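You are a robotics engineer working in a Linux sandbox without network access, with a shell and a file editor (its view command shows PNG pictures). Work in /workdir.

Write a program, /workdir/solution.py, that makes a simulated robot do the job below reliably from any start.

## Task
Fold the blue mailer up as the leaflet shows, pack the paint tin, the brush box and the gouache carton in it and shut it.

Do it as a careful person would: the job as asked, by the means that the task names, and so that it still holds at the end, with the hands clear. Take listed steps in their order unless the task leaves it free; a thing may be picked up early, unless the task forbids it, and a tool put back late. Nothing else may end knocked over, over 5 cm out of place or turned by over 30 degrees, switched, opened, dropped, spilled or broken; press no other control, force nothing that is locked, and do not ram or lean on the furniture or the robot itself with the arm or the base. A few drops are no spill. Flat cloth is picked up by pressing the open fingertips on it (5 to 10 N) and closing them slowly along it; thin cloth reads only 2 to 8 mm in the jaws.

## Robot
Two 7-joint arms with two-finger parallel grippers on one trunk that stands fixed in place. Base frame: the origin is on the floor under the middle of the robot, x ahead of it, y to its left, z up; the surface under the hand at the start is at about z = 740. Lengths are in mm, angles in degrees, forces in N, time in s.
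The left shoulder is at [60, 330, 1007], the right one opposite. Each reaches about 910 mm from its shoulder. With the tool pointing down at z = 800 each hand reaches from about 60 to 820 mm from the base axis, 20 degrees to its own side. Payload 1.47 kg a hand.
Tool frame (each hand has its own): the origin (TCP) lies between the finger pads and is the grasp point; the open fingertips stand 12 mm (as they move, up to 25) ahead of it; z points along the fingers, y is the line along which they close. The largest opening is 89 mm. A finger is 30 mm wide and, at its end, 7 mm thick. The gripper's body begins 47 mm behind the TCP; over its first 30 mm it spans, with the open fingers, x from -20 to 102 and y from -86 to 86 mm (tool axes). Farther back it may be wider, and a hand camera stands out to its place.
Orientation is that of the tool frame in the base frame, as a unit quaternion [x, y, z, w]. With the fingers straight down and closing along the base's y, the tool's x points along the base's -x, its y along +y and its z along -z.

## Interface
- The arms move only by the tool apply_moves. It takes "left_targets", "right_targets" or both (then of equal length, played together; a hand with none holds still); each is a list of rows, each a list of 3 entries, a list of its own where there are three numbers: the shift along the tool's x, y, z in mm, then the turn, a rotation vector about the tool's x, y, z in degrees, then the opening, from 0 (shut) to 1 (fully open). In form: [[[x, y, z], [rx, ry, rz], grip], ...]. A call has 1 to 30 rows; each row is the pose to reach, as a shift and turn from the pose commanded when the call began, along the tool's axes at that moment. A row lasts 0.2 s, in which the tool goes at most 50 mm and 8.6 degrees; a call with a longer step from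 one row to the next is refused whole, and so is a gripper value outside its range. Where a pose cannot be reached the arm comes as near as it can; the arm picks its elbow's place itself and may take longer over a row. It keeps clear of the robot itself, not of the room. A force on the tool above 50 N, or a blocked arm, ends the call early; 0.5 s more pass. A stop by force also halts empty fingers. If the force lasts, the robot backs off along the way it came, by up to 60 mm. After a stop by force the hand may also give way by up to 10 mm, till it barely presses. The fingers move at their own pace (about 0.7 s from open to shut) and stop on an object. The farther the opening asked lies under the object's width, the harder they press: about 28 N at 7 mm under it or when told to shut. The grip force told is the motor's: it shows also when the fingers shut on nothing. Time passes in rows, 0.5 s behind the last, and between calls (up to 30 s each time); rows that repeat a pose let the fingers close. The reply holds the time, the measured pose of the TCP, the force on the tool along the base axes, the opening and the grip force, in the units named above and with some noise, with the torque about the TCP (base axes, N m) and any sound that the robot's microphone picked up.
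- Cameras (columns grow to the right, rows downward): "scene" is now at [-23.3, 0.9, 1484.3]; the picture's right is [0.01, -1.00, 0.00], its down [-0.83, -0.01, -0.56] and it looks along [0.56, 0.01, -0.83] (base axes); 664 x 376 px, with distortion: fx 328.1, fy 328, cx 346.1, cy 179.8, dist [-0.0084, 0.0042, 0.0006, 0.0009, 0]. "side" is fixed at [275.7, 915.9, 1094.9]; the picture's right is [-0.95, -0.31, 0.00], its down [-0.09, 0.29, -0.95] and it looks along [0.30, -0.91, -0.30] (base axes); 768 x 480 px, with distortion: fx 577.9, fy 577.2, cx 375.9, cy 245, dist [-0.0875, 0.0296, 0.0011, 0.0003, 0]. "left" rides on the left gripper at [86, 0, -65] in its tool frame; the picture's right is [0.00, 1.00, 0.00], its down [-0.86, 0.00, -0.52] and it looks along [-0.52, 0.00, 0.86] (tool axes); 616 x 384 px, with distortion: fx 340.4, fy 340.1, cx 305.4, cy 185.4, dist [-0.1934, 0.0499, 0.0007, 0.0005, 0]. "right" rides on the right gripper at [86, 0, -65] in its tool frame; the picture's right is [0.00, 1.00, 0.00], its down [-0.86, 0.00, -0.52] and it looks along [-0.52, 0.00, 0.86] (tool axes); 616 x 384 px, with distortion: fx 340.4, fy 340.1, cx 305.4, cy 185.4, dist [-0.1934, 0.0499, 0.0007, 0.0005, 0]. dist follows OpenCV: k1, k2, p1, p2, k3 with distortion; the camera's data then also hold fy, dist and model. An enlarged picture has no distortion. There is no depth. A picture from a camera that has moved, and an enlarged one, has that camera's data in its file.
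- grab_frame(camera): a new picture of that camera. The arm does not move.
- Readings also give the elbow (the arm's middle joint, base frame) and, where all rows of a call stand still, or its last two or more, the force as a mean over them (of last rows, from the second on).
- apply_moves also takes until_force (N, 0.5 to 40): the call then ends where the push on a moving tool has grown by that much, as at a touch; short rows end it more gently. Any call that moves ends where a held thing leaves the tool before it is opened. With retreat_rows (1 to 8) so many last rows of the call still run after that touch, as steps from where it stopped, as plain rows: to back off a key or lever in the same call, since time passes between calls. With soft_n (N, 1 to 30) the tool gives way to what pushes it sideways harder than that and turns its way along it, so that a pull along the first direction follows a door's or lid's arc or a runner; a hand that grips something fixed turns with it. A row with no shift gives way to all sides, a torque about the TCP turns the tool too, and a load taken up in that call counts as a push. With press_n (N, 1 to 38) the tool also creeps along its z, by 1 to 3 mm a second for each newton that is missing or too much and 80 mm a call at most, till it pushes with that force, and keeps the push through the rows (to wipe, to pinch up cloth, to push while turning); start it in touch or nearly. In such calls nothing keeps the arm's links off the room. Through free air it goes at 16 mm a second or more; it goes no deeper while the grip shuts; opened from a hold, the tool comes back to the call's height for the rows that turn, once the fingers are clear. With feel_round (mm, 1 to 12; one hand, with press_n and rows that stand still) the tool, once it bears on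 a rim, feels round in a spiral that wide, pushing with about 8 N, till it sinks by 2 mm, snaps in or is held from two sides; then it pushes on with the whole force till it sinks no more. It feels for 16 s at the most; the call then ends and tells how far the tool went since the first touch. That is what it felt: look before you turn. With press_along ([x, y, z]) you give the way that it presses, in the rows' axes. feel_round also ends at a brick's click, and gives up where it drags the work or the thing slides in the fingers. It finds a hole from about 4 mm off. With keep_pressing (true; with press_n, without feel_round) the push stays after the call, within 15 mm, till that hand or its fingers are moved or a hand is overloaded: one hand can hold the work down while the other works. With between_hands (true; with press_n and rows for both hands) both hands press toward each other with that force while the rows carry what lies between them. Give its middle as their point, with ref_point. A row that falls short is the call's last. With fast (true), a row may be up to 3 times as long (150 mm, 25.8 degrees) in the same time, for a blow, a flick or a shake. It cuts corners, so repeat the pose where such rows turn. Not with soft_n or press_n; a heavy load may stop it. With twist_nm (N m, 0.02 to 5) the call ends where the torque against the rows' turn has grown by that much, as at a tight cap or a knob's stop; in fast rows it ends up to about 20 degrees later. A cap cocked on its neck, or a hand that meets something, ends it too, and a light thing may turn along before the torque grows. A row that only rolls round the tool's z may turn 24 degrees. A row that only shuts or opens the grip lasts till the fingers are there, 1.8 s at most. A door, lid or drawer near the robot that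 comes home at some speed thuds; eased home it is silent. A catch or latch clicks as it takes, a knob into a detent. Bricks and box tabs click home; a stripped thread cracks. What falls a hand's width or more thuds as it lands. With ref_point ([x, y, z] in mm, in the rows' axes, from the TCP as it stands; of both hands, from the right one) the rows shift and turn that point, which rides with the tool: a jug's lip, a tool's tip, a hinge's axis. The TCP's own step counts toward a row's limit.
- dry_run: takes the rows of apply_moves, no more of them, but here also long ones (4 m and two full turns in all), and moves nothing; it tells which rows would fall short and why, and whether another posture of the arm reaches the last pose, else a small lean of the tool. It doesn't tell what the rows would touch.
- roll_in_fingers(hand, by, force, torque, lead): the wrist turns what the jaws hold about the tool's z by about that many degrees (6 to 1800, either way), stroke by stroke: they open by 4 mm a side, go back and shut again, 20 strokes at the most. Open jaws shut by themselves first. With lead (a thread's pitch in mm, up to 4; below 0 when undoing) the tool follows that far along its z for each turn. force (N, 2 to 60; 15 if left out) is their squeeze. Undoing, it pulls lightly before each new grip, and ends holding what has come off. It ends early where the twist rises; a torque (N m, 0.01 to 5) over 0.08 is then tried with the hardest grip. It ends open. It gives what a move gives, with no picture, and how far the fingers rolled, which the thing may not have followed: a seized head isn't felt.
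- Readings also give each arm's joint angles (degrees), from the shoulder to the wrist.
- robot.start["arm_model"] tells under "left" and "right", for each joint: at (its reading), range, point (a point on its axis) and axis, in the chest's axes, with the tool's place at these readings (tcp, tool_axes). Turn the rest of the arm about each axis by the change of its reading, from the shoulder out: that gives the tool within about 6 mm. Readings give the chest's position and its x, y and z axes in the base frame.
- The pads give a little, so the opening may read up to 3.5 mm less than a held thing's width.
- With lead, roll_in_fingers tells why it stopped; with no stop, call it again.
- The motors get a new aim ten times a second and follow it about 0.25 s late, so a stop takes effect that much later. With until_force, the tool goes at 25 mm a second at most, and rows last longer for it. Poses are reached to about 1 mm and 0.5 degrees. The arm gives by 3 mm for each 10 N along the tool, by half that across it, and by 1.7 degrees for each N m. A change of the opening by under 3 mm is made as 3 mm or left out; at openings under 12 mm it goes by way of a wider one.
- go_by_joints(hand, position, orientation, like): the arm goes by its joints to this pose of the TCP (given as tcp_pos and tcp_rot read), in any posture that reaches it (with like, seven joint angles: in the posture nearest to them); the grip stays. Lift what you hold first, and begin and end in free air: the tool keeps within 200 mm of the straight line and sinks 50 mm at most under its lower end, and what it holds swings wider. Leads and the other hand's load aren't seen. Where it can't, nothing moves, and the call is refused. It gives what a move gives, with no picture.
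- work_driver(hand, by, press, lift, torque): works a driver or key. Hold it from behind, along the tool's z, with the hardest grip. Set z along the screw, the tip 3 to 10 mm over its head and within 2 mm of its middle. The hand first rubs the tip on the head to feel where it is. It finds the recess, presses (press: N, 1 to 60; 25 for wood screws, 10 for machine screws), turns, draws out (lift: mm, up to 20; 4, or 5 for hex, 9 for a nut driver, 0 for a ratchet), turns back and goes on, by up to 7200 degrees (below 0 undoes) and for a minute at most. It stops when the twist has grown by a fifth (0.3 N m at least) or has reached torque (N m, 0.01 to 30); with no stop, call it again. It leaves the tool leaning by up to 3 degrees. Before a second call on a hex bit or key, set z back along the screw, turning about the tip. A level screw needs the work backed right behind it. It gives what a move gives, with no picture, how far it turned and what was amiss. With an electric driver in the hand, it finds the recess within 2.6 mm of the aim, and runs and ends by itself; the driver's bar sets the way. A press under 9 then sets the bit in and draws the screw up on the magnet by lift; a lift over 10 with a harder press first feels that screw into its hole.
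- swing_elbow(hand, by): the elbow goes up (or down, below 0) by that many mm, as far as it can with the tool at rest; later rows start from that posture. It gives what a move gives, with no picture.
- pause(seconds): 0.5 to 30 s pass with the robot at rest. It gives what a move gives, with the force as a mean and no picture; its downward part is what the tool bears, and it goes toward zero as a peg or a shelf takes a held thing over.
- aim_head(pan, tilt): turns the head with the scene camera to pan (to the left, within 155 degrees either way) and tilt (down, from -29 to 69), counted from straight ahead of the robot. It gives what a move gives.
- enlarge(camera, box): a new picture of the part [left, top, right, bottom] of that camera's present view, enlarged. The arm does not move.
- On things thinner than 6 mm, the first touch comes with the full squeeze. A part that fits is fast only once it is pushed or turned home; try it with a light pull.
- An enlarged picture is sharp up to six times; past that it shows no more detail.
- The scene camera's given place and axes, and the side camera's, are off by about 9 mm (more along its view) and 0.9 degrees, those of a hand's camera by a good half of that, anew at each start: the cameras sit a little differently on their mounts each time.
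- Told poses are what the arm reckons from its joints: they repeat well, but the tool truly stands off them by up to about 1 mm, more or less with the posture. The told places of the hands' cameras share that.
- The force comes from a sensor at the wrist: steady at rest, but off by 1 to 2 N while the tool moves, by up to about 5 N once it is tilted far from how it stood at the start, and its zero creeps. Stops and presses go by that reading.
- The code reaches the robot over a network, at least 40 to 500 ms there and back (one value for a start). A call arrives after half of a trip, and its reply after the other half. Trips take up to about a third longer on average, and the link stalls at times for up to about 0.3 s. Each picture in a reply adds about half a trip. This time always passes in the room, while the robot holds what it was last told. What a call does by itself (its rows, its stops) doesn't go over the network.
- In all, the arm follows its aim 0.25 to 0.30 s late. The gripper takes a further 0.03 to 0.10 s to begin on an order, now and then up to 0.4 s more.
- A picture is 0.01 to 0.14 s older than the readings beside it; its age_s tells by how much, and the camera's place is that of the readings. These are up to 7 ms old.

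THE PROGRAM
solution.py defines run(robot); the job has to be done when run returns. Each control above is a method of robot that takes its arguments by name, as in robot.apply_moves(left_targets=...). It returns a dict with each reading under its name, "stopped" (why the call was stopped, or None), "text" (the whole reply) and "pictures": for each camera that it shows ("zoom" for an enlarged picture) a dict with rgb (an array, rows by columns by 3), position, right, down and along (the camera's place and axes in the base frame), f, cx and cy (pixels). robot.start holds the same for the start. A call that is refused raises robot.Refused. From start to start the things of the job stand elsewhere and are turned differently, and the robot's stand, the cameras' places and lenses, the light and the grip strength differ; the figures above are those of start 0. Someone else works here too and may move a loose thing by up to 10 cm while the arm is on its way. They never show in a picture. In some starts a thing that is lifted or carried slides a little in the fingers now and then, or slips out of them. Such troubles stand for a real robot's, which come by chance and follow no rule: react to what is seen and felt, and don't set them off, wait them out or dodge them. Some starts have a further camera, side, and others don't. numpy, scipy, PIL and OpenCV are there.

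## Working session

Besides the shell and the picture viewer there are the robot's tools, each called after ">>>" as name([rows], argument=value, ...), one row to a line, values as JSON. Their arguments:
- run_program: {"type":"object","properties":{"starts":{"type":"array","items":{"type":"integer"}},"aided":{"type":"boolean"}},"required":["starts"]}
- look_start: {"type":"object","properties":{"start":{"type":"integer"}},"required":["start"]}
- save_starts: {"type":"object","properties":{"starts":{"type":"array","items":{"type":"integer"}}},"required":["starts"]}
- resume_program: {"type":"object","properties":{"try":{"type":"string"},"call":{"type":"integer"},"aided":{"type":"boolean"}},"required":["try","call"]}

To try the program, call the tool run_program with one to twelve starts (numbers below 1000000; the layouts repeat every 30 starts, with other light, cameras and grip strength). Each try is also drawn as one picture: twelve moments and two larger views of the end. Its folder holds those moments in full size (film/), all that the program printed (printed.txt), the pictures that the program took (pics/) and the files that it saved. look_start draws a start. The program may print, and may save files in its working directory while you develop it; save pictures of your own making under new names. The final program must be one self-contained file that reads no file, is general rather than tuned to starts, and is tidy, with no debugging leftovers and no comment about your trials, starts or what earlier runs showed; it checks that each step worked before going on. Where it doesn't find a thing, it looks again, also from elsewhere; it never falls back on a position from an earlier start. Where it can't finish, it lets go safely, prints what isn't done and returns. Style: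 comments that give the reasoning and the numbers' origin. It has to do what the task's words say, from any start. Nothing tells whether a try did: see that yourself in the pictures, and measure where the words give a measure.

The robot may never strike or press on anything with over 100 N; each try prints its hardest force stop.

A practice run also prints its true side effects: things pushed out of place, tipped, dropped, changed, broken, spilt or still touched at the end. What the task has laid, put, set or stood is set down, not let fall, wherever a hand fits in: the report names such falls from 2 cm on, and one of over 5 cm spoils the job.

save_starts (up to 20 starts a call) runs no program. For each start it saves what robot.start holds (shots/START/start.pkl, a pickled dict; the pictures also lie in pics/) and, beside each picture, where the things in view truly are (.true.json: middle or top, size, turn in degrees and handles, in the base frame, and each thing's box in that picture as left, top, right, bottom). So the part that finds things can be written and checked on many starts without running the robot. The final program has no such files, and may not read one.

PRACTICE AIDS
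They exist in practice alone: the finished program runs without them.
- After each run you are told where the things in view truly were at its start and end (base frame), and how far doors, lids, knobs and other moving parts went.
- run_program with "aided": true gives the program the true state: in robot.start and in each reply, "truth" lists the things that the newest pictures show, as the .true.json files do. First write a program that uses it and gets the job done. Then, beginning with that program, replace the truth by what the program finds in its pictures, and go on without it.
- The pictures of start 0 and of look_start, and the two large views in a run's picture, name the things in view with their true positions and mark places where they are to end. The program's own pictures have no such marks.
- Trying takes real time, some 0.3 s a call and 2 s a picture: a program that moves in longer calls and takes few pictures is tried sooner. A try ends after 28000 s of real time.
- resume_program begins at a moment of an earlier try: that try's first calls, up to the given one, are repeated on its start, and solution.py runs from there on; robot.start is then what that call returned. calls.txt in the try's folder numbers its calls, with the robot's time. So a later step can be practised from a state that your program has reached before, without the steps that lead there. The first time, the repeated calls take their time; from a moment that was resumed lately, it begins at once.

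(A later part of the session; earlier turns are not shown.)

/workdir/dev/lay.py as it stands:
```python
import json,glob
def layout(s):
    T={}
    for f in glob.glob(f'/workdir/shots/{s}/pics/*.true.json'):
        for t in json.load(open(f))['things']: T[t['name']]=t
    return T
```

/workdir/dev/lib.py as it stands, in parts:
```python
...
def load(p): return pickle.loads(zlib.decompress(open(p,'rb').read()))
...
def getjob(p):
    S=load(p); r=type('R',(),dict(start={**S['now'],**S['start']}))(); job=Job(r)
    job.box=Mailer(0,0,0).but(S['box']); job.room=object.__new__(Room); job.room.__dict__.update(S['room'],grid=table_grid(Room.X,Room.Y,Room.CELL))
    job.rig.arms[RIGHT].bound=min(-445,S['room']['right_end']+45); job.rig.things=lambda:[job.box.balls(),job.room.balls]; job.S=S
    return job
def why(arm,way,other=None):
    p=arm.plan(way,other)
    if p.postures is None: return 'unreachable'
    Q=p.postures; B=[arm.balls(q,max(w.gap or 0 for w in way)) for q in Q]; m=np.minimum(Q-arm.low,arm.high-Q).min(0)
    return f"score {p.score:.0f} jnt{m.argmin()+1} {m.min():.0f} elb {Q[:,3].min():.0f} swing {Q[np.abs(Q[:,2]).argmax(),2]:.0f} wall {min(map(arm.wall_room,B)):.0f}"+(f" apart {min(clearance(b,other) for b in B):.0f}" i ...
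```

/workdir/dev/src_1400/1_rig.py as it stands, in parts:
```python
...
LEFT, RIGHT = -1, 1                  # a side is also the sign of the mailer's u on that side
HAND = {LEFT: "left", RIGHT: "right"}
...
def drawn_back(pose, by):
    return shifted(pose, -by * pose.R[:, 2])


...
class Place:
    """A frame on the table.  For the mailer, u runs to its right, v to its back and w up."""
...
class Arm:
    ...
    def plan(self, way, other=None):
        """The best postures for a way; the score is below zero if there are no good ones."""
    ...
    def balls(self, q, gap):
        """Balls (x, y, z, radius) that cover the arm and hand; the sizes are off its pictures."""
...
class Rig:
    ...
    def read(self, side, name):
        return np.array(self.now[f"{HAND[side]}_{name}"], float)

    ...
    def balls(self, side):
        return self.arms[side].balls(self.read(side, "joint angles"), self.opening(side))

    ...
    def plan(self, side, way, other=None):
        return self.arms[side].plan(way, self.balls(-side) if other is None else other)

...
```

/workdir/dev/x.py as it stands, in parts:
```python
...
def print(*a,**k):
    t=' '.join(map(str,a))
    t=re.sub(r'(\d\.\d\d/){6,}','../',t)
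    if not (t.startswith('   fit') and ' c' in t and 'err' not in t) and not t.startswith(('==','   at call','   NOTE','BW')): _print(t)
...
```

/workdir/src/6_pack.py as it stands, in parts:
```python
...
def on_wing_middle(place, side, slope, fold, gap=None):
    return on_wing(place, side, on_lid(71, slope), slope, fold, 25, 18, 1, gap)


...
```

```bash
cd /workdir; cat src/5_fold.py
```

```text
# ------------------------------------------------------------------------------ folding the tray

def survey(job):
    """Find the flat mailer, and what else is on the table."""
    rig, eyes = job.rig, job.eyes
    wide = [eyes.grab("scene")]                  # each picture shows what an arm hides in another
    rig.call("aim_head", pan=3, tilt=54)
    for side in (RIGHT, LEFT):
        rig.park(side)
    for view in job.lookouts():
        wide.append(view)
        box, contrast = search(Mailer(500, 150, -90), view, (250, 750), (-200, 550), range(-180, 180, 10))
        if contrast > 0.4:
            break
    else:
        raise Trouble("the mailer is not to be seen")
    job.box = fit(box, [view], PLACE_SPREAD, VERY_FAR).body
    job.room = Room(wide, job.box)
    rig.things = lambda: [job.box.balls(), job.room.balls]
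    wide.append(job.true_up(LEFT, ((95, 15, 60), (10, 0, 0), (-85, -5, -60)), dict(x=30, y=30, yaw=5), VERY_FAR))
    for view in wide:
        view.remount(eyes.mounts[view.camera])
    job.room = Room(wide, job.box)
    rig.arms[RIGHT].bound = min(rig.arms[RIGHT].bound, job.room.right_end + 45)


def bearing(place, u, toward, lean, facing, w):
    """Shut fingers on the base.  They lean out of the other hand's way, and bear on the long edge
    of the lower fingertip."""
    out = vec(sin(toward), cos(toward), 0)
    return place.pose((u, 35, w), -out * sin(lean) + DOWN * cos(lean), facing * np.cross(UP, out), 0,
                      (0, PAD * facing, TIP))


def pushing(place, u, facing, v, w, lean=0):
    """Shut fingers that push toward the back; the point is the tip of the leading one."""
    return place.pose((u, v, w), vec(0, sin(lean), -cos(lean)), vec(facing, 0, 0), 0, (0, -PAD * facing, TIP))


def on_edge(push, angle, overlap=0):
    """On the front wall's edge, and reaching down past it by so much.  The hand leans more and
    more, which in the end clears the wall's top."""
    lean = np.interp(angle, (6, 15, 40, 90), (0, 8, 14, 25))
    slant = min(lean, 90 - angle)                # of the finger, or of the wall once that is steeper
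    return push(-HALF_V - WALL * cos(angle) - MID * sin(angle) + overlap * sin(slant),
                WALL * sin(angle) - overlap * cos(slant), lean)


def front_way(push):
    return [push(-142, 85), push(-142, 25), push(-138, 0), *(on_edge(push, a, 12) for a in (35, 70, 105)),
            push(-130, 55), push(-135, 105)]


def share_front(job):
    """Which hand is to fold the front wall, and how both hands are to stand.

    Returns the score, that hand's side, the two hands' pose functions, and the balls that the
    folding arm sweeps.
    """
    rig, place, best = job.rig, job.box.place, (-99,)
    for side, u, facing in itertools.product(HAND, (45, -45), (1, -1)):
        push = partial(pushing, place, u, facing)
        fold = rig.plan(side, front_way(push))
        footing = job.room.lookup(job.room.inside, place.world((u, -145, 0)))      # it starts on the table
        if min(fold.score, footing) > best[0]:
            swept = np.vstack([rig.arms[side].balls(q, 0) for q in fold.postures[2:-1]])
            for toward, lean, camera in ((-90 * side, 8, -side), (-90 * side, 25, -side), (-45 * side, 25, -side),
                                         (0, 15, 1), (0, 15, -1)):
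                bear = partial(bearing, place, u, toward, lean, camera)
                score = min(rig.plan(-side, [bear(70), bear(3)], swept).score, fold.score, footing) - lean / 15
                if score > best[0]:
                    best = (score, side, push, bear, swept)
    return best


def push_back(job):
    """Push the flat mailer away from the robot, with one hand against each side flap."""
    rig, place = job.rig, job.box.place
    for by in range(100, 0, -10):
        goal = Place(*place.world((0, by, 0))[:2], place.yaw)
        if goal.x < 570 and job.room_at(goal, job.shape()) > 10:
            break
    else:
        return
    ways = {}
    for side in HAND:
        # The tips stay 2 mm up: dragged over the table, they would dig in.
        corners = ((-77, 70), (-77, 20), (-77, 2), (by - HALF_V, 2), (by - 77, 10), (by - 77, 70))
        ways[side] = max(([pushing(place, 205 * side, facing, *corner) for corner in corners] for facing in (1, -1)),
                         key=lambda way: rig.plan(side, way).score)
        rig.fly(side, *ways[side])
    rig.move({side: way[1:2] for side, way in ways.items()})
    job.confirm(place)
    rig.move({side: [way[2], STAY, way[3], STAY, *way[4:]] for side, way in ways.items()}, step=7)
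    job.box = job.box.at(goal)
    for side in HAND:
        rig.park(side)
    job.look()


def lift_edge(rig, place, folder, push, unloaded):
    """Push shut fingertips against the flat front wall's edge, and lift that by friction.

    The edge takes 3.5 N to lift and friction is 0.45, so the push has to be 8 N and is better
    twice that.  But it must not pass what the other hand holds, by its own pull and through the
    table's friction (0.42): the sheet would jerk away under it.
    """
    holder = -folder
    rig.touch(folder, push(-138, -15))
    table = place.local(rig.spot(folder))[2]
    for pull in (0, 10):
        rig.exert({holder: unloaded[holder] + place.R @ (0, pull, 29)})
    held = (rig.read(holder, "force") - unloaded[holder]) @ place.R @ (0, 1, 0.42)
    for share in (0.9, 1, 0.85, 1):
        rig.go(folder, push(-136, table - 1), push(-127, table - 1), STAY, STAY, step=2.5)
        rig.exert({folder: unloaded[folder] + place.R @ (0, -share * held, 3)})
        lead = vec(*(rig.told[folder].p - on_edge(push, 0).p)[:2], table + 3)       # keeps that push
        rig.go(folder, *(shifted(on_edge(push, a), lead) for a in range(5, 41, 5)), *wait(1), step=2.5)
        borne = np.linalg.norm(rig.read(folder, "force") - unloaded[folder])
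        rig.go(folder, push(-142, 35, 12), push(-142, 7, 10), step=10)
        if borne > 2:                            # else the edge has slipped off the fingers
            return
    raise Trouble("the front wall's edge does not come up")


def fold_front(job):
    """One hand bears on the base.  The other lifts the front wall's edge, which then stays some
    20 mm up, takes it from lower down and sweeps the wall over."""
    rig = job.rig
    if job.look({"front": 20})["front"] > 42:
        return
    rig.move({side: [jaws(0)] for side in HAND})
    share = share_front(job)
    if share[0] < 7:                             # too near a shoulder, or the table's edge
        push_back(job)
        share = share_front(job)
    if share[0] < -10:
        raise Trouble("the mailer lies out of reach")
    _, folder, push, bear, swept = share
    holder, place, flat = -folder, job.box.place, job.box["front"] < 14

    way = front_way(push)
    rig.fly(folder, *way)
    rig.go(folder, way[1])
    rig.fly(holder, bear(70), bear(3), other=swept)
    rig.go(holder, bear(25))
    job.confirm(place)
    rig.move({holder: [bear(10), STAY, STAY], folder: [push(-138, 7)]})
    unloaded = {side: rig.read(side, "force") for side in HAND}
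    rig.touch(holder, bear(-12))
    if flat:
        lift_edge(rig, place, folder, push, unloaded)
    rig.exert({holder: unloaded[holder] + place.R @ (0, 4, 17)})       # the sweep takes only 5 N
    rig.go(folder, push(-134, 7, 10), *(on_edge(push, a, 12) for a in range(25, 106, 5)), *wait(3), step=6)
    job.expect({"front": job.front_at_rest})
    rig.go(folder, way[-2], step=15, turn=5)
    rig.go(holder, bear(30), bear(70))
    rig.park(holder)
    rig.go(folder, way[-1])
    rig.park(folder)
    if job.look({"front": 20})["front"] < 42:
        raise Trouble(f"the front wall stands at {job.box['front']:.0f} degrees only")


def lid_axes(slope):
    """Along the lid away from its crease, and out of its inner face."""
    return vec(0, cos(slope), sin(slope)), vec(0, -sin(slope), cos(slope))


def on_lid(s, slope, back=90):
    """The point of the lid's middle line that is s from its crease."""
    return vec(0, HALF_V + WALL * cos(back), MID + WALL * sin(back)) + s * lid_axes(slope)[0]


def on_wing(place, side, at, slope, fold, r, slant, facing, gap=None):
    """Fingers astride a wing, their tips r out from its crease abreast of a point of the lid.

    The hand slants toward the lid's far edge, and its camera faces that edge or (-1) the near one.
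    """
    along, inward = lid_axes(slope)
    out = vec(side * cos(fold), 0, 0) + inward * sin(fold)
    return place.pose(at + (side * WING_U, 0, 0) + r * out, -out * cos(slant) - along * sin(slant),
                      facing * along, gap)


def steering(place, back, slope=None, fold=None, gap=None):
    """The left hand on the lid's wing.  The lid soon stands up, and stays above the back wall.

    The grip is near the lid's crease: twice as far out, the torque would prise the jaws open.
    """
    slope = np.interp(back, (0, 40, 110, 158), (0, 85, 90, 105)) if slope is None else slope
    fold = np.interp(back, (15, 45), (40, 0)) if fold is None else fold
    return on_wing(place, LEFT, on_lid(42, slope, back), slope, fold, 19, 15, 1, gap)


BACK_STATION = Station(Place(450, 245, -66), RIGHT, [(-240, 130), (-240, 260)], lambda place: [
    (LEFT, [shifted(steering(place, 0), place.R @ (-90, 0, 80)), *(steering(place, a) for a in (0, 40, 110, 158))])])


def fold_back(job):
    """The back wall has no free edge, so it is steered by the lid's left wing.

    To stay upright it has to be folded to 158 degrees.
    """
    rig = job.rig
    folds = {"back": 10, "lid": 10, "left wing": 15}
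    states = [{"back": back, "lid": lid, "left back ear": ears, "right back ear": ears}
              for back, lid, ears in ((0, 0, 0), (42, 28, 0), (80, -4, -5), (86, -14, -26))]
    job.hold(BACK_STATION, folds, states)
    hold, box = job.held, job.look(folds, states)
    if box["back"] > 78:
        return
    place = box.place
    pinch = partial(steering, place)

    def scoop(gap, by=(0, 0, 0)):
        # The lower finger's pad stays where the wing is to come to lie, 40 degrees up.
        return shifted(pinch(0, gap=gap), place.R @ (by + max(gap / 2 - MID, 0) * vec(sin(40), 0, cos(40))))

    rising = [pinch(back) for back in np.linspace(min(box["back"] + 5, 110), 110, 22)]
    over = [pinch(back) for back in np.linspace(116, 158, 8)]
    if box["back"] < 20:
        # The holder lifts the whole sheet, and lays its wing down on the lower finger.
        rig.fly(LEFT, scoop(40, (-90, 0, 80)), scoop(40), *rising[::3], over[-1])
        rig.move({RIGHT: [hold.pose(job.front_at_rest + 3, lift=60)], LEFT: [scoop(40, (-90, 0, -2))]})
        rig.go(LEFT, scoop(40, (-25, 0, -2)), step=15)
        rig.move({RIGHT: [hold.pose(95, 45)], LEFT: [scoop(40)]}, step=10)
        rig.go(LEFT, scoop(27), scoop(18), STAY, scoop(0)._replace(gap=None))
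    else:
        start = pinch(box["back"], box.slope, box["left wing"], 45)
        rig.fly(LEFT, drawn_back(start, 90), start, *rising[::3], over[-1])
        rig.move({RIGHT: [hold.pose(95, 45)], LEFT: [drawn_back(start, 60), start, STAY]}, step=20)
    rig.grip(LEFT, "the lid's wing", CARD)
    job.expect({"back": 60, "lid": 0})
    rig.go(LEFT, *rising, STAY, turn=6)
    rig.go(RIGHT, hold.pose(57, 45))                # out of the way of the lid
    rig.go(LEFT, *over, STAY, STAY, turn=6)
    # The arm gives under the crease's force: make up for it, but stay under 28 N.
    crease = over[-1].R.T @ (place.world(on_lid(0, 0, 158) + (-WING_U, 0, 0)) - over[-1].p)
    for _ in range(2):
        rig.pause(4)
        short = place.local(rig.spot(LEFT, crease))[2] - on_lid(0, 0, 158)[2]
        more = min(short, 0.8 * (28 - rig.read(LEFT, "force")[2]))
        if more > 1:
            rig.go(LEFT, shifted(rig.told[LEFT], more * DOWN), STAY, step=4)
    rig.pause(4)
    # On the way back the wing is bent the other way, which takes out the set that it got.
    rig.go(LEFT, pinch(135, 100, 0), pinch(120, 95, 0), pinch(105, 85, 0), pinch(90, 76, -25), *wait(1.2),
           pinch(90, 78, 0), STAY)
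    rig.go(RIGHT, hold.pose())
    rig.release(LEFT, 50)
    rig.go(LEFT, drawn_back(rig.told[LEFT], 110))
    if job.look({"back": 5, "lid": 6, "left wing": 8}, states[1:])["back"] < 78:
        raise Trouble(f"the back wall stands at {job.box['back']:.0f} degrees only")


def leaning(place, side, u, v, w, lean, gap=0):
    """A hand that leans outward, with its jaws across a side wall and its camera to the front.

    The point, with u counted toward that side, is the tip of the inner finger's back.
    """
    return place.pose((side * u, v, w), vec(-side * sin(lean), 0, -cos(lean)), vec(0, -1, 0), gap,
                      (0, side * (gap / 2 + PAD), tip_ahead(gap)))


def ear_way(place, side, wall):
    """In behind an ear, round its upright crease to 125 degrees, and out again."""
    end, behind = (1, -54) if wall == "back" else (-1, -26)      # folding the back wall bent its ears back
    return [leaning(place, side, EAR_U + out, end * (HALF_V + MID - inward), w, 46) for out, inward, w in (
        (100, behind, 90), (100, behind, 50), (70, behind, 17), (36, behind, 17),
        (40, -10, 17), (35, 17, 17), (19, 33, 17), (1, 40, 17), (-15, 44, 17), (-32, 44, 17),
        (20, 40, 17), (100, 40, 60))]


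def side_way(place, side):
    """Under a side flap, up with it, and over with its inner wall: three lists of poses."""
    def finger(u, w, lean=50, gap=0):
        return leaning(place, side, u, -15, w, lean, gap)

    under = [finger(275, 90), finger(275, 60), finger(270, 12), finger(232, 12)]
    up = [finger(HALF_U + 128 * cos(a) + MID * sin(a), MID + 128 * sin(a)) for a in range(10, 91, 10)]
    # On the way over, the hand rights itself and opens, so that it comes down astride the wall.
    over = [finger(100 - 48 * sin(a), 75 + 48 * cos(a), 50 * (1 - a / 90), min(a, 75)) for a in range(0, 91, 15)]
    return under, up, over + [finger(55, 55, 0, 75), finger(55, 32, 0, 75)]


def pressing(place, side, w, lean=20, gap=None):
    """Astride a side wall.  Leaning back by 20 degrees, the hand has the edge of its palm on the
    wall's top when the fingertips are at w = 14."""
    return place.pose((99 * side, -35, w), vec(0, -sin(lean), -cos(lean)), vec(0, -1, 0), gap)


def side_station(side, wish):
    return Station(wish, -side, [(358 * side, -60), (358 * side, 30), (260 * side, 140)], lambda place: [
        (side, sum(side_way(place, side), [])[::3] + [pressing(place, side, 10)]),
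        *((side, ear_way(place, side, wall)[::3]) for wall in ("back", "front"))])


SIDE_STATIONS = {LEFT: side_station(LEFT, Place(430, 230, -112)), RIGHT: side_station(RIGHT, Place(475, 300, -112))}


def ears_of(side):
    return {f"{HAND[side]} {wall} ear": wall for wall in ("back", "front")}


def ears_out(box, side):
    """From 50 degrees on, the head camera sees an ear too nearly edge on to tell its fold."""
    return {ear: wall for ear, wall in ears_of(side).items() if box[ear] < 42}


def fold_ears(job, side):
    """Folded to 135 degrees, an ear stays at about 80."""
    rig = job.rig
    job.hold(SIDE_STATIONS[side])
    rig.go(side, jaws(0))
    for ear, wall in ears_out(job.box, side).items():
        way = ear_way(job.box.place, side, wall)
        rig.fly(side, *way)
        rig.go(side, *way[1:4], STAY)
        rig.go(side, *way[4:-2], step=10)
        rig.pause(6)
        rig.go(side, *way[-2:])
        job.expect({ear: 80})
    rig.park(side)
    if ears_out(job.look(dict.fromkeys(ears_of(side), 35)), side):
        raise Trouble("an ear still stands out")


def roll_side(job, side):
    """Raise the outer wall and roll the inner one down over the ears; the hand ends astride both."""
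    rig = job.rig
    level, place = job.held.pose(), job.box.place
    under, up, over = side_way(place, side)
    rig.go(side, jaws(0))
    rig.fly(side, *under, *up[::4], *over[::2], pressing(place, side, 10))
    # The holder rolls the tray by 5 degrees about its far side, to let the finger under the flap.
    roll, pivot = turned(place.R[:, 1], -5 * side), place.world((-side * HALF_U, 0, 0))
    rig.move({side: under[1:3], -side: [Pose(pivot + roll @ (level.p - pivot), roll @ level.R, None)]})
    rig.go(side, under[3], step=20)
    rig.go(-side, level)
    rig.go(side, *up, STAY, step=15)
    rig.go(side, *over[:-2], STAY, step=12)
    rig.go(side, over[-2], STAY, over[-1], STAY, step=8)


def recapture_side(job, side):
    """Right a wall that has sprung open again with the outer finger, and then bring the inner
    finger down on its inner wall."""
    place, angle = job.box.place, job.box[f"{HAND[side]} outer wall"]

    def righting(a, r=52, lean=50):
        gap = min(75, 50 / cos(lean) - PAD)
        return leaning(place, side, HALF_U + r * cos(a) + MID * sin(a) - (gap + PAD) * cos(lean), -15,
                       MID + r * sin(a) + (gap + PAD) * sin(lean), lean, gap)

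    way = ([righting(angle - 12, 150)] + [righting(a) for a in np.linspace(angle - 15, 87, 6)]
           + [righting(87, lean=lean) for lean in (40, 30, 20, 10, 0)] + side_way(place, side)[2][-1:])
    job.rig.go(side, jaws(way[0].gap))
    job.rig.fly(side, *way[::2], pressing(place, side, 10))
    job.rig.go(side, *way[:-1], STAY, way[-1], STAY, step=8)


def lock_side(job, side):
    """Fold a side wall double and push its tabs home in the base's slots."""
    rig = job.rig
    panels = [f"{HAND[side]} {name}" for name in ("outer wall", "wall top", "inner wall")]
    folds = {**dict.fromkeys(panels, 8), **dict.fromkeys(ears_of(side), 20)}
    flat, raised, curled, upright = (dict(zip(panels, angles))
                                     for angles in ((0, 0, 0), (50, 0, 0), (51, 45, 67), (90, 87, 93)))
    job.hold(SIDE_STATIONS[side], folds, (flat, raised, curled, upright))
    box = job.look(folds, (flat, raised, curled, upright))
    if box[panels[0]] < 20 and ears_out(box, side):
        fold_ears(job, side)
    press, clicks = partial(pressing, box.place, side), rig.clicks
    if box[panels[0]] > 80:                      # then its tabs have caught already, if only just
        clicks -= 2
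        rig.go(side, jaws(30))
        rig.fly(side, press(120, 0), press(14))
        rig.go(side, press(25, 0), step=20)
    else:
        (recapture_side if box[panels[2]] > 35 else roll_side)(job, side)
    rig.go(side, jaws(30), STAY, jaws(18), STAY)
    for squeeze in (8, 6, 9):
        # Squeezed to its 9.5 mm, the double wall has its tabs over the slots.  They go in under
        # 18 N on its top, and the fingers' friction takes up about as much again.
        rig.go(side, press(18), STAY, step=6, turn=5)
        rig.go(side, jaws(3), *wait(1))
        if rig.opening(side) < 6.5:
            raise Trouble("the side wall is not between the fingers")
        rig.go(side, jaws(squeeze), *wait(0.6))
        for w in range(12, -24, -4):
            rig.go(side, press(w), STAY, step=2)
            if rig.clicks >= clicks + 2 or np.linalg.norm(rig.read(side, "force")) > 38:
                break
        rig.go(side, press(15), STAY, step=5)
        rig.go(side, jaws(16))
        if rig.clicks >= clicks + 2:
            job.locked.add(side)
            job.expect({"back": 88})
            rig.go(side, press(-14), step=1.5, until_force=32)      # the click comes before the top is level
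            break
    rig.go(side, press(20), jaws(27), press(25, 0), step=10, turn=5)
    rig.go(side, *(shifted(press(25, 0), box.place.R @ by) for by in ((0, 0, 60), (50 * side, -20, 110))))
    rig.park(side)
    if job.look({name: 5 for name in panels}, (curled, upright))[panels[0]] < 80:
        job.locked.discard(side)
    if side not in job.locked:
        raise Trouble("the tabs did not click home")
```

```bash
cd /workdir; cat src/2_bodies.py; cat dev/hook.py; cat runs/103_start83/log.txt | tail -40
```

```text
# -------------------------------------------------------------------- the mailer and the goods
# All sizes were measured on rectified pictures of the flat die-cut and of the goods.

CARD = 3.0
MID = CARD / 2           # the creases lie in the middle of the card
HALF_U, HALF_V = 102.5, 61.5     # from the middle of the base to its creases
WALL = 68.5              # the height of the front and back walls
EAR_U = 99.3             # the ears' creases
LID = 117.0              # the lid's depth
WING_U = 91.7            # the creases of the lid's wings
RIM = 72.5               # the top of a locked side wall


def die_cut():
    """name: (parent, a point of its crease, the way out from the crease, its flat outline)."""
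    def whole(half):
        return half + [(-u, v) for u, v in half[::-1]]

    cut = {
        "base": (None, None, None, whole([(102.5, -61.5), (102.5, 61.5)])),
        "front": ("base", (0, -HALF_V), (0, -1),
                  whole([(0.1, -119), (8, -122.3), (11, -130), (100, -130), (100, -61.5)])),
        "back": ("base", (0, HALF_V), (0, 1), whole([(100, 61.5), (100, 130)])),
        "lid": ("back", (0, HALF_V + WALL), (0, 1), whole([(92.3, 130), (92.3, 247)])),
        "flap": ("lid", (0, HALF_V + WALL + LID), (0, 1),
                 whole([(86.5, 247), (86.5, 291), (81.5, 303.5), (69, 309)]))}
    ear = [(99.3, 64.3), (153, 64.8), (156.2, 68), (156.2, 112.7), (131.7, 125.6), (99.3, 127.7)]
    wing = [(91.7, 132), (99.5, 133), (109.5, 137), (123.5, 147), (133.5, 158), (150.5, 183),
            (150.5, 220.4), (91.7, 241)]
    for side, hand in HAND.items():
        for name, parent, u, outline in (
                ("front ear", "front", EAR_U, [(u, -v) for u, v in ear]),
                ("back ear", "back", EAR_U, ear),
                ("wing", "lid", WING_U, wing),
                ("outer wall", "base", HALF_U, [(102.5, -62.3), (172, -62.3), (172, 62.3), (102.5, 62.3)]),
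                ("wall top", f"{hand} outer wall", 172, [(172, -58.8), (178.7, -58.5), (178.7, 58.5), (172, 58.8)]),
                ("inner wall", f"{hand} wall top", 178.7, [(178.7, -58.5), (244.5, -55), (244.5, 55), (178.7, 58.5)])):
            cut[f"{hand} {name}"] = (parent, (side * u, 0), (side, 0), [(side * u, v) for u, v in outline])
    return cut


def ring(corners, spacing):
    """Points round an outline, anticlockwise and at most that far apart."""
    corners = np.array(corners, float)
    if cv2.contourArea(corners.astype(np.float32), oriented=True) < 0:
        corners = corners[::-1]
    return np.vstack([np.linspace(a, b, math.ceil(np.linalg.norm(b - a) / spacing), endpoint=False)
                      for a, b in zip(corners, np.roll(corners, -1, axis=0))])


def at_height(points, w):
    return np.column_stack([points, np.full(len(points), w)])


class Body:
    """Something to be found in pictures: a colour, and faces that depend on named values."""

    def __init__(self, **values):
        self.values = values

    def __getitem__(self, name):
        return self.values[name]

    def but(self, changes):
        """A copy with some values changed."""
        copy = object.__new__(type(self))
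        copy.__dict__ = {**self.__dict__, "values": {**self.values, **changes}}
        return copy

    @property
    def place(self):
        return Place(self["x"], self["y"], self["yaw"])

    def at(self, place):
        return self.but(dict(x=place.x, y=place.y, yaw=place.yaw))


class Mailer(Body):
    """Stiff panels joined by creases.  A panel's value is its fold, toward the inside."""

    colour = "blue"
    CUT = die_cut()
    CREASES = [name for name in CUT if name != "base"]
    RINGS = {name: ring(panel[3], 9) for name, panel in CUT.items()}

    def __init__(self, x, y, yaw):
        super().__init__(x=x, y=y, yaw=yaw, **dict.fromkeys(self.CREASES, 0.0))

    def panels(self):
        """name: (R, t) that carry the flat panel to where it is."""
        place = self.place
        found = {"base": (place.R, place.origin)}
        for name, (parent, point, out, _) in self.CUT.items():
            if parent:
                R, t = found[parent]
                fold, crease = turned(vec(out[1], -out[0], 0), self[name]), vec(*point, MID)
                found[name] = (R @ fold, t + R @ (crease - fold @ crease))
        return found

    def faces(self, names=CUT):
        """Both faces of each panel, anticlockwise as seen from outside; the cut edges are brown."""
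        return [face @ R.T + t for name, (R, t) in self.panels().items() if name in names
                for face in (at_height(self.RINGS[name], CARD), at_height(self.RINGS[name][::-1], 0))]

    def outline(self):
        return np.vstack([face[::2] for face in self.faces()[::2]])

    def balls(self):
        middles = [face.mean(axis=0) for face in self.faces()[::2]]
        return at_height(np.vstack([self.outline(), middles]), 5)

    @property
    def slope(self):
        """The lid's direction: 0 is straight back, 90 upright and 180 shut."""
        return self["back"] + self["lid"]


class Good(Body):
    """A flat block.  z is the height of its middle, and sides tells whether more than its top
    shows its colour.  Rounded edges make it look smaller all round."""

    def __init__(self, name, colour, length, width, height, rounding=0.3):
        super().__init__(x=0.0, y=0.0, z=TABLE + height / 2, yaw=0.0, pitch=0.0, roll=0.0, sides=colour != "white")
        self.name, self.top_colour = name, colour
        self.length, self.width, self.height = length, width, height
        self.shape = []
        half = vec(length, width, height) / 2 - rounding
        for axis in (2, 0, 1):
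            i, j = (axis + 1) % 3, (axis + 2) % 3
            flat = ring([(-half[i], -half[j]), (half[i], -half[j]), (half[i], half[j]), (-half[i], half[j])], 5)
            for sign in (1, -1):
                self.shape.append(np.roll(at_height(flat[::sign], sign * half[axis]), i, axis=1))

    @property
    def colour(self):
        return "paper" if self["sides"] and self.top_colour == "white" else self.top_colour

    @property
    def middle(self):
        return vec(self["x"], self["y"], self["z"])

    @property
    def axes(self):
        """Along its length, across its width and out of its top, as columns."""
        return Rotation.from_euler("ZYX", [self["yaw"], self["pitch"], self["roll"]], degrees=True).as_matrix()

    def faces(self):
        return [face @ self.axes.T + self.middle for face in self.shape[:6 if self["sides"] else 1]]


# ---- dev hook
import pickle as _pk, base64 as _b64, zlib as _zl
np.set_printoptions(precision=1, suppress=True, linewidth=200)
import builtins as _bi
def print(*a,**k):
    t=' '.join(map(str,a)); open('log.txt','a').write(t+'\n')
    if VERB or not t.startswith(('   fit','==','   NOTE')) and 'left the tool' not in t or 'hardest' in t or 'thud' in t or 'leant' in t: _bi.print(t)
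TRUTH={}; STATE=None; FIRST=0; LAST=99; VERB=1; MOM=0; LOOKS=[]
TN={'front':'front wall','back':'back wall','flap':'tuck flap','left wing':'left lid wing','right wing':'right lid wing'}
ab=lambda n:''.join(w[0] for w in n.split()).upper() if ' ' in n else n
class Proxy:
    def __init__(s,r): s._r=r; s.start=dict(r.start); s.Refused=r.Refused; s.n=0; s.t=0; s.hp=''; s.note(r.start)
    def note(s,o):
        s.t=o.get('time_s',s.t)
        for t in o.get('truth',[]): TRUTH[t['name'].replace('blue mailer ','')]=dict(t,at=s.n)
    def __getattr__(s,n):
        f=getattr(s._r,n)
        def g(**k):
            try: o=f(**k)
            except s.Refused as e: print('   REFUSED',s.n,n,str(e)[:150]); raise
            s.n+=1; s.note(o)
            if o.get('stopped') and 'as much as' not in o['stopped']: print('   STOP',s.n,o['stopped'][:130])
            for l in o['text'].splitlines():
                if l.startswith('heard') or 'out of reach' in l or 'leant' in l or ('hardest press' in l and l!=s.hp): print('   NOTE',s.n,l[:200])
                if 'hardest press' in l: s.hp=l
            if 'left_force' in o:
                wr=JOB.rig.arms[RIGHT].wall_room(JOB.rig.arms[RIGHT].balls(np.array(o['right_joint angles']),o['right_opening']))
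                if wr<-6 and s.n>1: print(f'   WALL {s.n} {wr:.0f}')
            if 'left_force' in o and JOB.box:
                P=JOB.box.place; ff=lambda x:','.join(f'{a:.0f}' for a in x); m=TRUTH.get('blue mailer'); line=f"{s.n} {n[:5]} {s.t:.0f}s"
                for h in ('left','right'):
                    tip=P.local(o[h+'_tcp_pos']+Rotation.from_quat(o[h+'_tcp_rot']).apply([0,0,24]))
                    if np.linalg.norm(tip)<330: line+=f" |{h[0]} {ff(tip)} F{ff(P.R.T@o[h+'_force'])} g{o[h+'_opening']:.0f}"+(f" M{ff(100*P.R.T@o[h+'_moment'])} G{o[h+'_grip_force']:.0f}" if MOM else '')
                line+=' | '+' '.join(sorted(f"{ab(n)}={t['now']:.0f}" for n,t in TRUTH.items() if 'now' in t and abs(t['now'])>1.5 and t['at']==s.n))
                if m and m['at']==s.n: line+=f" @{ff(P.local(m['centre']))} {m['yaw']-P.yaw:.0f}"+(f" t{m['tilt']}" if m['tilt'] else '')
                open('trace.txt','a').write(line+'\n')
            return o
        return g
def save(name,obj): open(name,'wb').write(_zl.compress(_pk.dumps(obj),1))
def pack_view(v):
    return dict(camera=v.camera,png=cv2.imencode('.png',v.raw.astype(np.uint8))[1].tobytes(),told=v.told,focal=v.focal,centre=v.centre,lens=v.lens,open=cv2.imencode('.png',(v.open*255).astype(np.uint8))[1].tobytes())
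GN={'red':'paint tin','green':'brush box','white':'gouache carton','paper':'gouache carton'}
def versus(b,names):
    if isinstance(b,Good):
        t=TRUTH.get(GN[b.colour]); return 'no truth' if not t else f"{b.colour} err {vec(*(b.middle-t['centre']),wrap(b['yaw']-t['yaw'],180))}"+('' if t['at']>=JOB.rig.robot.n-1 else ' old')
    m=TRUTH.get('blue mailer'); o=f"({b['x']:.0f},{b['y']:.0f},{b['yaw']:.0f})"
    if m: o+=f" e({b['x']-m['centre'][0]:.0f},{b['y']-m['centre'][1]:.0f},{b['yaw']-m['yaw']:.0f})"+(f"t{m['tilt']}" if m['tilt'] else '')+('' if m['at']>=JOB.rig.robot.n-1 else 'old')
    for n in names:
        if n in b.CUT and (names[n]!=4 or abs(b[n]-TRUTH.get(TN.get(n,n),{'now':b[n]})['now'])>6 and TRUTH[TN.get(n,n)]['at']>=JOB.rig.robot.n-1): t=TRUTH.get(TN.get(n,n)); o+=f" {ab(n)}={b[n]:.0f}"+(f"/{t['now']:.0f}"+('' if t['at']>=JOB.rig.robot.n-1 else '?') if t else '')
    return o
_fit=fit; LASTFIT=[]
def fit(body,views,spread,*a,**k):
    f=_fit(body,views,spread,*a,**k)
    if not isinstance(body,Good): print(f'   fit {JOB.rig.robot.n} s{f.support:.2f} c{cover(f.body,views[0])/100:.0f}',versus(f.body,spread))
    if not a or a[0]!=FAR or len(views)>1 or cover(f.body,views[0])>cover(LASTFIT[0].body,views[0]): keep(body,views,spread,f)
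    LASTFIT[:]=[f]; return f
def keep(body,views,spread,f):
    save(f'look_{JOB.rig.robot.n:03d}.pkl',dict(views=[pack_view(v) for v in views],mounts=dict(JOB.eyes.mounts),colours=JOB.eyes.colours,kind=body.colour,prior=body.values,expected=JOB.box.values if JOB.box else None,found=f.body.values,spread=spread,truth=TRUTH,n=JOB.rig.robot.n))
_refind=refind
def refind(guesses,views,reach,spread,*a):
    global fit
    L=[]; outer=fit
    def fit(*a,**k): L.append(_fit(*a,**k)); return L[-1]
    try: return _refind(guesses,views,reach,spread,*a)
    finally:
        fit=outer; f=max(L[:-1],key=lambda f:f.support); keep(guesses[0],views,spread,f); t=TRUTH.get(GN[f.body.colour],{})
        print(f'   fit {JOB.rig.robot.n}',views[-1].camera,'/'.join(f'{x.support:.2f}' for x in L),versus(f.body,spread),f"p{f.body['pitch']:.0f} r{f.body['roll']:.0f} /{t.get('tilt')}")
def angles(): return ' '.join(sorted(f"{ab(n)}={t['now']:.0f}" for n,t in TRUTH.items() if 'now' in t and abs(t['now'])>1.5))
P3=lambda p:(p.x,p.y,p.yaw)
def dump(job):
    h=job.eyes.head; r=job.room.__dict__
    return dict(n=job.rig.robot.n,start={k:job.rig.robot.start[k] for k in ('arm_model','chest position','chest axes')},now={k:v for k,v in job.rig.now.items() if k.startswith(('left_','right_'))},
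      box=job.box.values,room={k:(v.astype(np.int16) if k in('inside','free') else v) for k,v in r.items() if k!='grid'},mounts=job.eyes.mounts,colours=job.eyes.colours,
      head=dict(camera='scene',raw=np.zeros(h.raw.shape,np.uint8),told=h.told,focal=h.focal,centre=h.centre,lens=h.lens),told={k:tuple(v) for k,v in job.rig.told.items()},holds=job.rig.holds,
      held=job.held and (job.held.side,P3(job.held.place),job.held.facing),places={P3(k):P3(v) for k,v in job.places.items()},
      rest={k:v for k,v in job.__dict__.items() if k not in('rig','eyes','box','room','held','places')},truth=TRUTH)
def restore(r,S):
    r.start={**S['now'],**S['start'],**r.start}; r.n=S['n']; job=Job(r); TRUTH.update({**S['truth'],**TRUTH})
    job.box=Mailer(0,0,0).but(S['box']); job.room=object.__new__(Room); job.room.__dict__.update(S['room'],grid=table_grid(Room.X,Room.Y,Room.CELL))
    job.rig.arms[RIGHT].bound=min(-445,S['room'].get('right_end',Room.Y[0]+5*np.percentile(np.argmax(S['room']['inside'][65:130]>0,axis=1),75))+45)
    job.eyes.mounts=S['mounts']; job.eyes.colours=S['colours']; job.eyes.head=object.__new__(View); job.eyes.head.__dict__.update(S['head'])
    job.rig.told={k:Pose(*v) for k,v in S['told'].items()}; job.rig.holds=S['holds']; job.__dict__.update({k:v for k,v in S['rest'].items() if k!='front_at_rest'}); job.locked=S['rest'].get('locked',{s for s in HAND if job.box[HAND[s]+' outer wall']>80}); job.rig.things=lambda:[job.box.balls(),job.room.balls]
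    W={P3(s.wish):s.wish for s in (BACK_STATION,PACK_STATION,*SIDE_STATIONS.values())}; job.places={W[k]:Place(*v) for k,v in S['places'].items() if k in W}
    if S['held']: side,p,f=S['held']; job.held=Hold(side,next((q for q in job.places.values() if P3(q)==p),Place(*p)),f)
    return job
_run=run; _Job=Job
def run(robot):
    global JOB,Job,STEPS
    r=Proxy(robot); JOB=restore(r,_pk.loads(_zl.decompress(_b64.b64decode(STATE)))) if STATE else Job(r); Job=lambda robot:JOB
    def wrapped(k,name,step):
        def f(job):
            try: step(job)
            except Trouble: print('   at call',r.n,angles()); raise
            except Exception: import traceback; print(traceback.format_exc()[-900:]); raise
            if job.room: save(f'state_{k+1}.pkl',dump(job))
            print(f'== {k} {name[-24:]} n={r.n} t={r.t:.0f}',angles() if VERB>1 else '')
        return f
    STEPS=[(name,wrapped(k,name,step)) for k,(name,step) in enumerate(STEPS)][FIRST:LAST]
    _run(r); print(angles())
   fit 276 right 1.00/1.00/1.00/1.00/1.00 paper err [-2.4 -0.5 -1.6  0.1] p0 r0 /0
   fit 281 s0.93 c168 (460,138,-94) e(1,0,0)
   fit 281 s0.93 c168 (460,138,-94) e(1,0,0)
   fit 287 s0.90 c485 (460,138,-94) e(1,0,0)
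   fit 287 s0.90 c485 (460,138,-94) e(1,0,0)
   fit 289 scene 0.86/0.86/1.00/1.00/1.00 white err [-1.5  0.1  0.5  0.2] p0 r0 /0
== 11 cking the gouache carton n=289 t=623 
   fit 290 s0.92 c485 (459,138,-94) e(0,0,0) lid=-57/-56? flap=-1/-1?
   fit 290 s0.92 c485 (459,138,-94) e(0,0,0) lid=-57/-56? flap=-1/-1?
   fit 293 s0.91 c486 (459,138,-94) e(0,0,0)
   fit 293 s0.90 c486 (459,138,-94) e(0,0,0)
   fit 303 s0.94 c486 (459,138,-93) e(-0,1,-0) lid=-56/-56 flap=69/69?
   fit 303 s0.94 c486 (459,138,-93) e(-0,1,-0) lid=-56/-56 flap=69/69?
== 12 folding the tuck flap n=303 t=660 
   fit 304 s0.95 c486 (459,138,-93) e(-0,1,-0) lid=-56/-56 LW=-4/-2 RW=-4/0
   fit 304 s0.95 c486 (459,138,-93) e(-0,1,-0) lid=-56/-56 LW=-4/-2 RW=-4/0
   at call 304 BW=90 FW=90 LBE=90 LFE=90 LIW=86 LLW=-2 LOW=90 LWT=93 RBE=90 RFE=90 RIW=90 ROW=90 RWT=89 TF=69 lid=-56
Trouble in folding the lid's wings: the left arm cannot reach there.
   fit 305 s0.95 c485 (459,138,-93) e(-0,1,-0) lid=-56/-56? LW=-4/-2 RW=-3/0
   fit 305 s0.95 c485 (459,138,-93) e(-0,1,-0) lid=-56/-56? LW=-4/-2 RW=-3/0
   at call 305 BW=90 FW=90 LBE=90 LFE=90 LIW=86 LLW=-2 LOW=90 LWT=93 RBE=90 RFE=90 RIW=90 ROW=90 RWT=89 TF=69 lid=-56
Trouble in folding the lid's wings: the left arm cannot reach there.
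   fit 306 s0.95 c485 (459,138,-93) e(-0,1,-0) lid=-56/-56? LW=-4/-2 RW=-4/0
   fit 306 s0.95 c485 (459,138,-93) e(-0,1,-0) lid=-56/-56? LW=-5/-2 RW=-5/0
   at call 306 BW=90 FW=90 LBE=90 LFE=90 LIW=86 LLW=-2 LOW=90 LWT=93 RBE=90 RFE=90 RIW=90 ROW=90 RWT=89 TF=69 lid=-56
Trouble in folding the lid's wings: the left arm cannot reach there.
   fit 307 s0.95 c485 (459,138,-93) e(-0,1,-0) lid=-56/-56? LW=-5/-2 RW=-4/0
   fit 307 s0.95 c485 (459,138,-93) e(-0,1,-0) lid=-56/-56? LW=-5/-2 RW=-5/0
   at call 307 BW=90 FW=90 LBE=90 LFE=90 LIW=86 LLW=-2 LOW=90 LWT=93 RBE=90 RFE=90 RIW=90 ROW=90 RWT=89 TF=69 lid=-56
Trouble in folding the lid's wings: the left arm cannot reach there.
   fit 308 s0.95 c486 (459,138,-93) e(-0,1,-0) lid=-56/-56? LW=-5/-2 RW=-4/0
   fit 308 s0.95 c485 (459,138,-93) e(-0,1,-0) lid=-56/-56? LW=-5/-2 RW=-5/0
   at call 308 BW=90 FW=90 LBE=90 LFE=90 LIW=86 LLW=-2 LOW=90 LWT=93 RBE=90 RFE=90 RIW=90 ROW=90 RWT=89 TF=69 lid=-56
Trouble in folding the lid's wings: the left arm cannot reach there.
   fit 309 s0.94 c485 (459,138,-93) e(-0,1,-0) lid=-56/-56? LW=-5/-2 RW=-3/0
   fit 309 s0.94 c485 (459,138,-93) e(-0,1,-0) lid=-56/-56? LW=-5/-2 RW=-4/0
   at call 309 BW=90 FW=90 LBE=90 LFE=90 LIW=86 LLW=-2 LOW=90 LWT=93 RBE=90 RFE=90 RIW=90 ROW=90 RWT=89 TF=69 lid=-56
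Trouble in folding the lid's wings: the left arm cannot reach there.
Not done: folding the lid's wings, shutting the lid.
BW=90 FW=90 LBE=90 LFE=90 LIW=86 LLW=-2 LOW=90 LWT=93 RBE=90 RFE=90 RIW=90 ROW=90 RWT=89 TF=69 lid=-56
```

```bash
cd /workdir; export OMP_NUM_THREADS=1; cat > /tmp/a83.py <<'E'
exec(open('/workdir/dev/lib.py').read())
job=getjob('/workdir/runs/103_start83/state_13.pkl'); rig=job.rig
print(job.S['places'])
def way(side,place,slope,w):
    low=28
    start=on_wing_middle(place,side,slope,w,45)
    turning=[on_wing_middle(place,side,low,f) for f in np.linspace(w,90,10)[1:]]
    return [drawn_back(start,90),start,*turning[2::3]]
P=job.box.place; print(P.x,P.y,P.yaw,job.box.slope)
for side in HAND:
  for w in (-5,-2,0,3):
    for sl in (30,32,35,40):
        print(side,w,sl,why(rig.arms[side],way(side,P,sl,w),rig.balls(-side)))
E
python3 /tmp/a83.py
```

```text
{(450.0, 245.0, -66.0): (405.0, 245.0, -66.0), (430.0, 230.0, -112.0): (430.0, 200.0, -112.0), (475.0, 300.0, -112.0): (475.0, 300.0, -112.0), (440.0, 140.0, -93.0): (455.0, 140.0, -93.0)}
458.8830874020364 137.77164603550804 -93.27393306582168 34.40824641127936
-1 -5 30 unreachable
-1 -5 32 unreachable
-1 -5 35 unreachable
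-1 -5 40 score 6 jnt4 36 elb 33 swing 25 wall 595 apart 390
-1 -2 30 unreachable
-1 -2 32 score 2 jnt4 32 elb 29 swing 25 wall 595 apart 390
-1 -2 35 score 11 jnt2 39 elb 39 swing 25 wall 595 apart 390
-1 -2 40 score 14 jnt2 47 elb 46 swing -20 wall 593 apart 382
-1 0 30 score 10 jnt2 38 elb 37 swing 25 wall 594 apart 390
-1 0 32 score 12 jnt2 41 elb 41 swing 25 wall 594 apart 391
-1 0 35 score 14 jnt2 46 elb 45 swing -20 wall 593 apart 382
-1 0 40 score 17 jnt2 51 elb 52 swing -18 wall 593 apart 382
-1 3 30 score 15 jnt2 47 elb 47 swing -18 wall 593 apart 382
-1 3 32 score 16 jnt2 50 elb 50 swing -17 wall 593 apart 383
-1 3 35 score 17 jnt2 53 elb 54 swing -17 wall 594 apart 383
-1 3 40 score 20 jnt2 57 elb 60 swing -16 wall 594 apart 383
1 -5 30 score 18 jnt2 63 elb 83 swing -27 wall 28 apart 317
1 -5 32 score 18 jnt2 64 elb 84 swing -27 wall 28 apart 317
1 -5 35 score 18 jnt2 66 elb 86 swing -27 wall 29 apart 317
1 -5 40 score 18 jnt2 69 elb 89 swing -26 wall 30 apart 318
1 -2 30 score 18 jnt2 67 elb 87 swing -27 wall 29 apart 318
1 -2 32 score 18 jnt2 68 elb 88 swing -26 wall 30 apart 318
1 -2 35 score 18 jnt4 69 elb 90 swing -26 wall 30 apart 319
1 -2 40 score 18 jnt4 69 elb 93 swing -26 wall 31 apart 319
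1 0 30 score 18 jnt2 69 elb 89 swing -26 wall 30 apart 319
1 0 32 score 18 jnt4 70 elb 91 swing -26 wall 31 apart 320
1 0 35 score 19 jnt4 70 elb 93 swing -25 wall 32 apart 320
1 0 40 score 19 jnt4 70 elb 94 swing -25 wall 33 apart 320
1 3 30 score 19 jnt4 69 elb 93 swing -25 wall 33 apart 320
1 3 32 score 19 jnt4 69 elb 94 swing -25 wall 33 apart 320
1 3 35 score 19 jnt4 69 elb 94 swing -25 wall 34 apart 321
1 3 40 score 19 jnt4 69 elb 94 swing -24 wall 35 apart 321
```

```bash
cd /workdir; export OMP_NUM_THREADS=1; cat > /tmp/a84.py <<'E'
exec(open('/workdir/dev/lib.py').read())
import collections
for f in sorted(glob.glob('/workdir/runs/10[3]_start*/state_13.pkl')+glob.glob('/workdir/runs/098_start*/state_13.pkl')):
    S=load(f); b=S['box']; print(f.split('/')[-2], S['places'][(440.0,140.0,-93.0)], f"{b['x']:.0f} {b['y']:.0f} {b['yaw']:.0f} slope {b['back']+b['lid']:.0f} LW {b['left wing']:.0f} RW {b['right wing']:.0f}", np.round(S['start']['chest position']))
job=getjob('/workdir/runs/103_start83/state_13.pkl'); rig=job.rig
def way(side,place,slope,w,a):
    low=28
    start=on_wing_middle(place,side,slope,w,45)
    turning=[on_wing_middle(place,side,low,f) for f in np.linspace(w,90,10)[1:]]
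    return [drawn_back(on_wing_middle(place,side,slope,a,45),90),drawn_back(start,55),start,*turning[2::3]]
for x in (455,475,495):
  for yaw in (-100,-93,-86):
    P=Place(x,140,yaw)
    print(x,yaw,[[round(rig.plan(LEFT,way(LEFT,P,sl,w,a)).score) for sl in (25,35,48)] for w,a in ((0,0),(5,5),(5,15),(10,10),(10,20))])
E
python3 /tmp/a84.py
```

```text
098_start50 (455.0, 140.0, -93.0) 457 140 -92 slope 33 LW -2 RW -1 [  -0.    0. 1007.]
098_start58 (455.0, 140.0, -93.0) 458 139 -93 slope 34 LW -2 RW -1 [   0.    0. 1007.]
098_start72 (455.0, 140.0, -93.0) 459 139 -93 slope 35 LW -1 RW -1 [  -0.    0. 1007.]
098_start73 (455.0, 140.0, -93.0) 461 140 -93 slope 34 LW -3 RW -2 [  -0.   -0. 1007.]
098_start74 (455.0, 140.0, -93.0) 459 137 -93 slope 33 LW -2 RW -1 [   0.   -0. 1007.]
098_start75 (455.0, 140.0, -93.0) 460 138 -92 slope 34 LW -3 RW -1 [   0.   -0. 1007.]
098_start76 (455.0, 140.0, -93.0) 460 140 -94 slope 33 LW -2 RW -3 [  -0.    0. 1007.]
098_start78 (455.0, 140.0, -93.0) 462 140 -94 slope 34 LW -2 RW -2 [   0.    0. 1007.]
098_start79 (455.0, 140.0, -93.0) 455 139 -93 slope 32 LW -3 RW 0 [   0.   -0. 1007.]
103_start80 (455.0, 140.0, -93.0) 457 142 -93 slope 34 LW -0 RW -3 [   0.   -0. 1007.]
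103_start81 (455.0, 140.0, -93.0) 458 138 -92 slope 34 LW -1 RW -1 [  -0.    0. 1007.]
103_start82 (455.0, 140.0, -93.0) 455 142 -92 slope 35 LW -1 RW -3 [  -0.   -0. 1007.]
103_start83 (455.0, 140.0, -93.0) 459 138 -93 slope 34 LW -3 RW -2 [   0.    0. 1007.]
103_start84 (455.0, 140.0, -93.0) 457 140 -93 slope 34 LW -2 RW -2 [   0.    0. 1007.]
103_start85 (455.0, 140.0, -93.0) 460 140 -93 slope 34 LW -2 RW -2 [  -0.    0. 1007.]
103_start86 (455.0, 140.0, -93.0) 458 139 -93 slope 35 LW -4 RW -2 [   0.    0. 1007.]
103_start87 (455.0, 140.0, -93.0) 457 139 -93 slope 34 LW -2 RW -2 [   0.    0. 1007.]
103_start88 (455.0, 140.0, -93.0) 459 139 -92 slope 35 LW -3 RW -2 [  -0.   -0. 1007.]
103_start89 (455.0, 140.0, -93.0) 460 140 -93 slope 35 LW -2 RW -1 [   0.   -0. 1007.]
103_start90 (455.0, 140.0, -93.0) 457 137 -93 slope 33 LW -2 RW -1 [  -0.   -0. 1007.]
103_start91 (455.0, 140.0, -93.0) 458 137 -93 slope 33 LW -1 RW -2 [   0.   -0. 1007.]
455 -100 [[-99, -99, 11], [-99, 2, 18], [5, 17, 20], [-99, 16, 20], [16, 20, 20]]
455 -93 [[0, 15, 20], [15, 20, 20], [20, 20, 20], [19, 20, 20], [20, 20, 20]]
455 -86 [[20, 20, 20], [20, 20, 20], [20, 20, 20], [20, 20, 20], [20, 20, 20]]
475 -100 [[-99, -99, -99], [-99, -99, 14], [-99, 10, 19], [-99, 9, 19], [3, 17, 20]]
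475 -93 [[-99, 4, 17], [4, 16, 20], [17, 20, 20], [15, 20, 20], [20, 20, 20]]
475 -86 [[17, 20, 20], [20, 20, 20], [20, 20, 20], [20, 20, 20], [20, 20, 20]]
495 -100 [[-99, -99, -99], [-99, -99, -99], [-99, -99, 14], [-99, -99, 15], [-99, 11, 19]]
495 -93 [[-99, -99, 13], [-99, 11, 19], [9, 17, 20], [5, 17, 19], [16, 20, 20]]
495 -86 [[12, 17, 20], [17, 20, 20], [20, 20, 20], [20, 20, 20], [20, 20, 20]]
```

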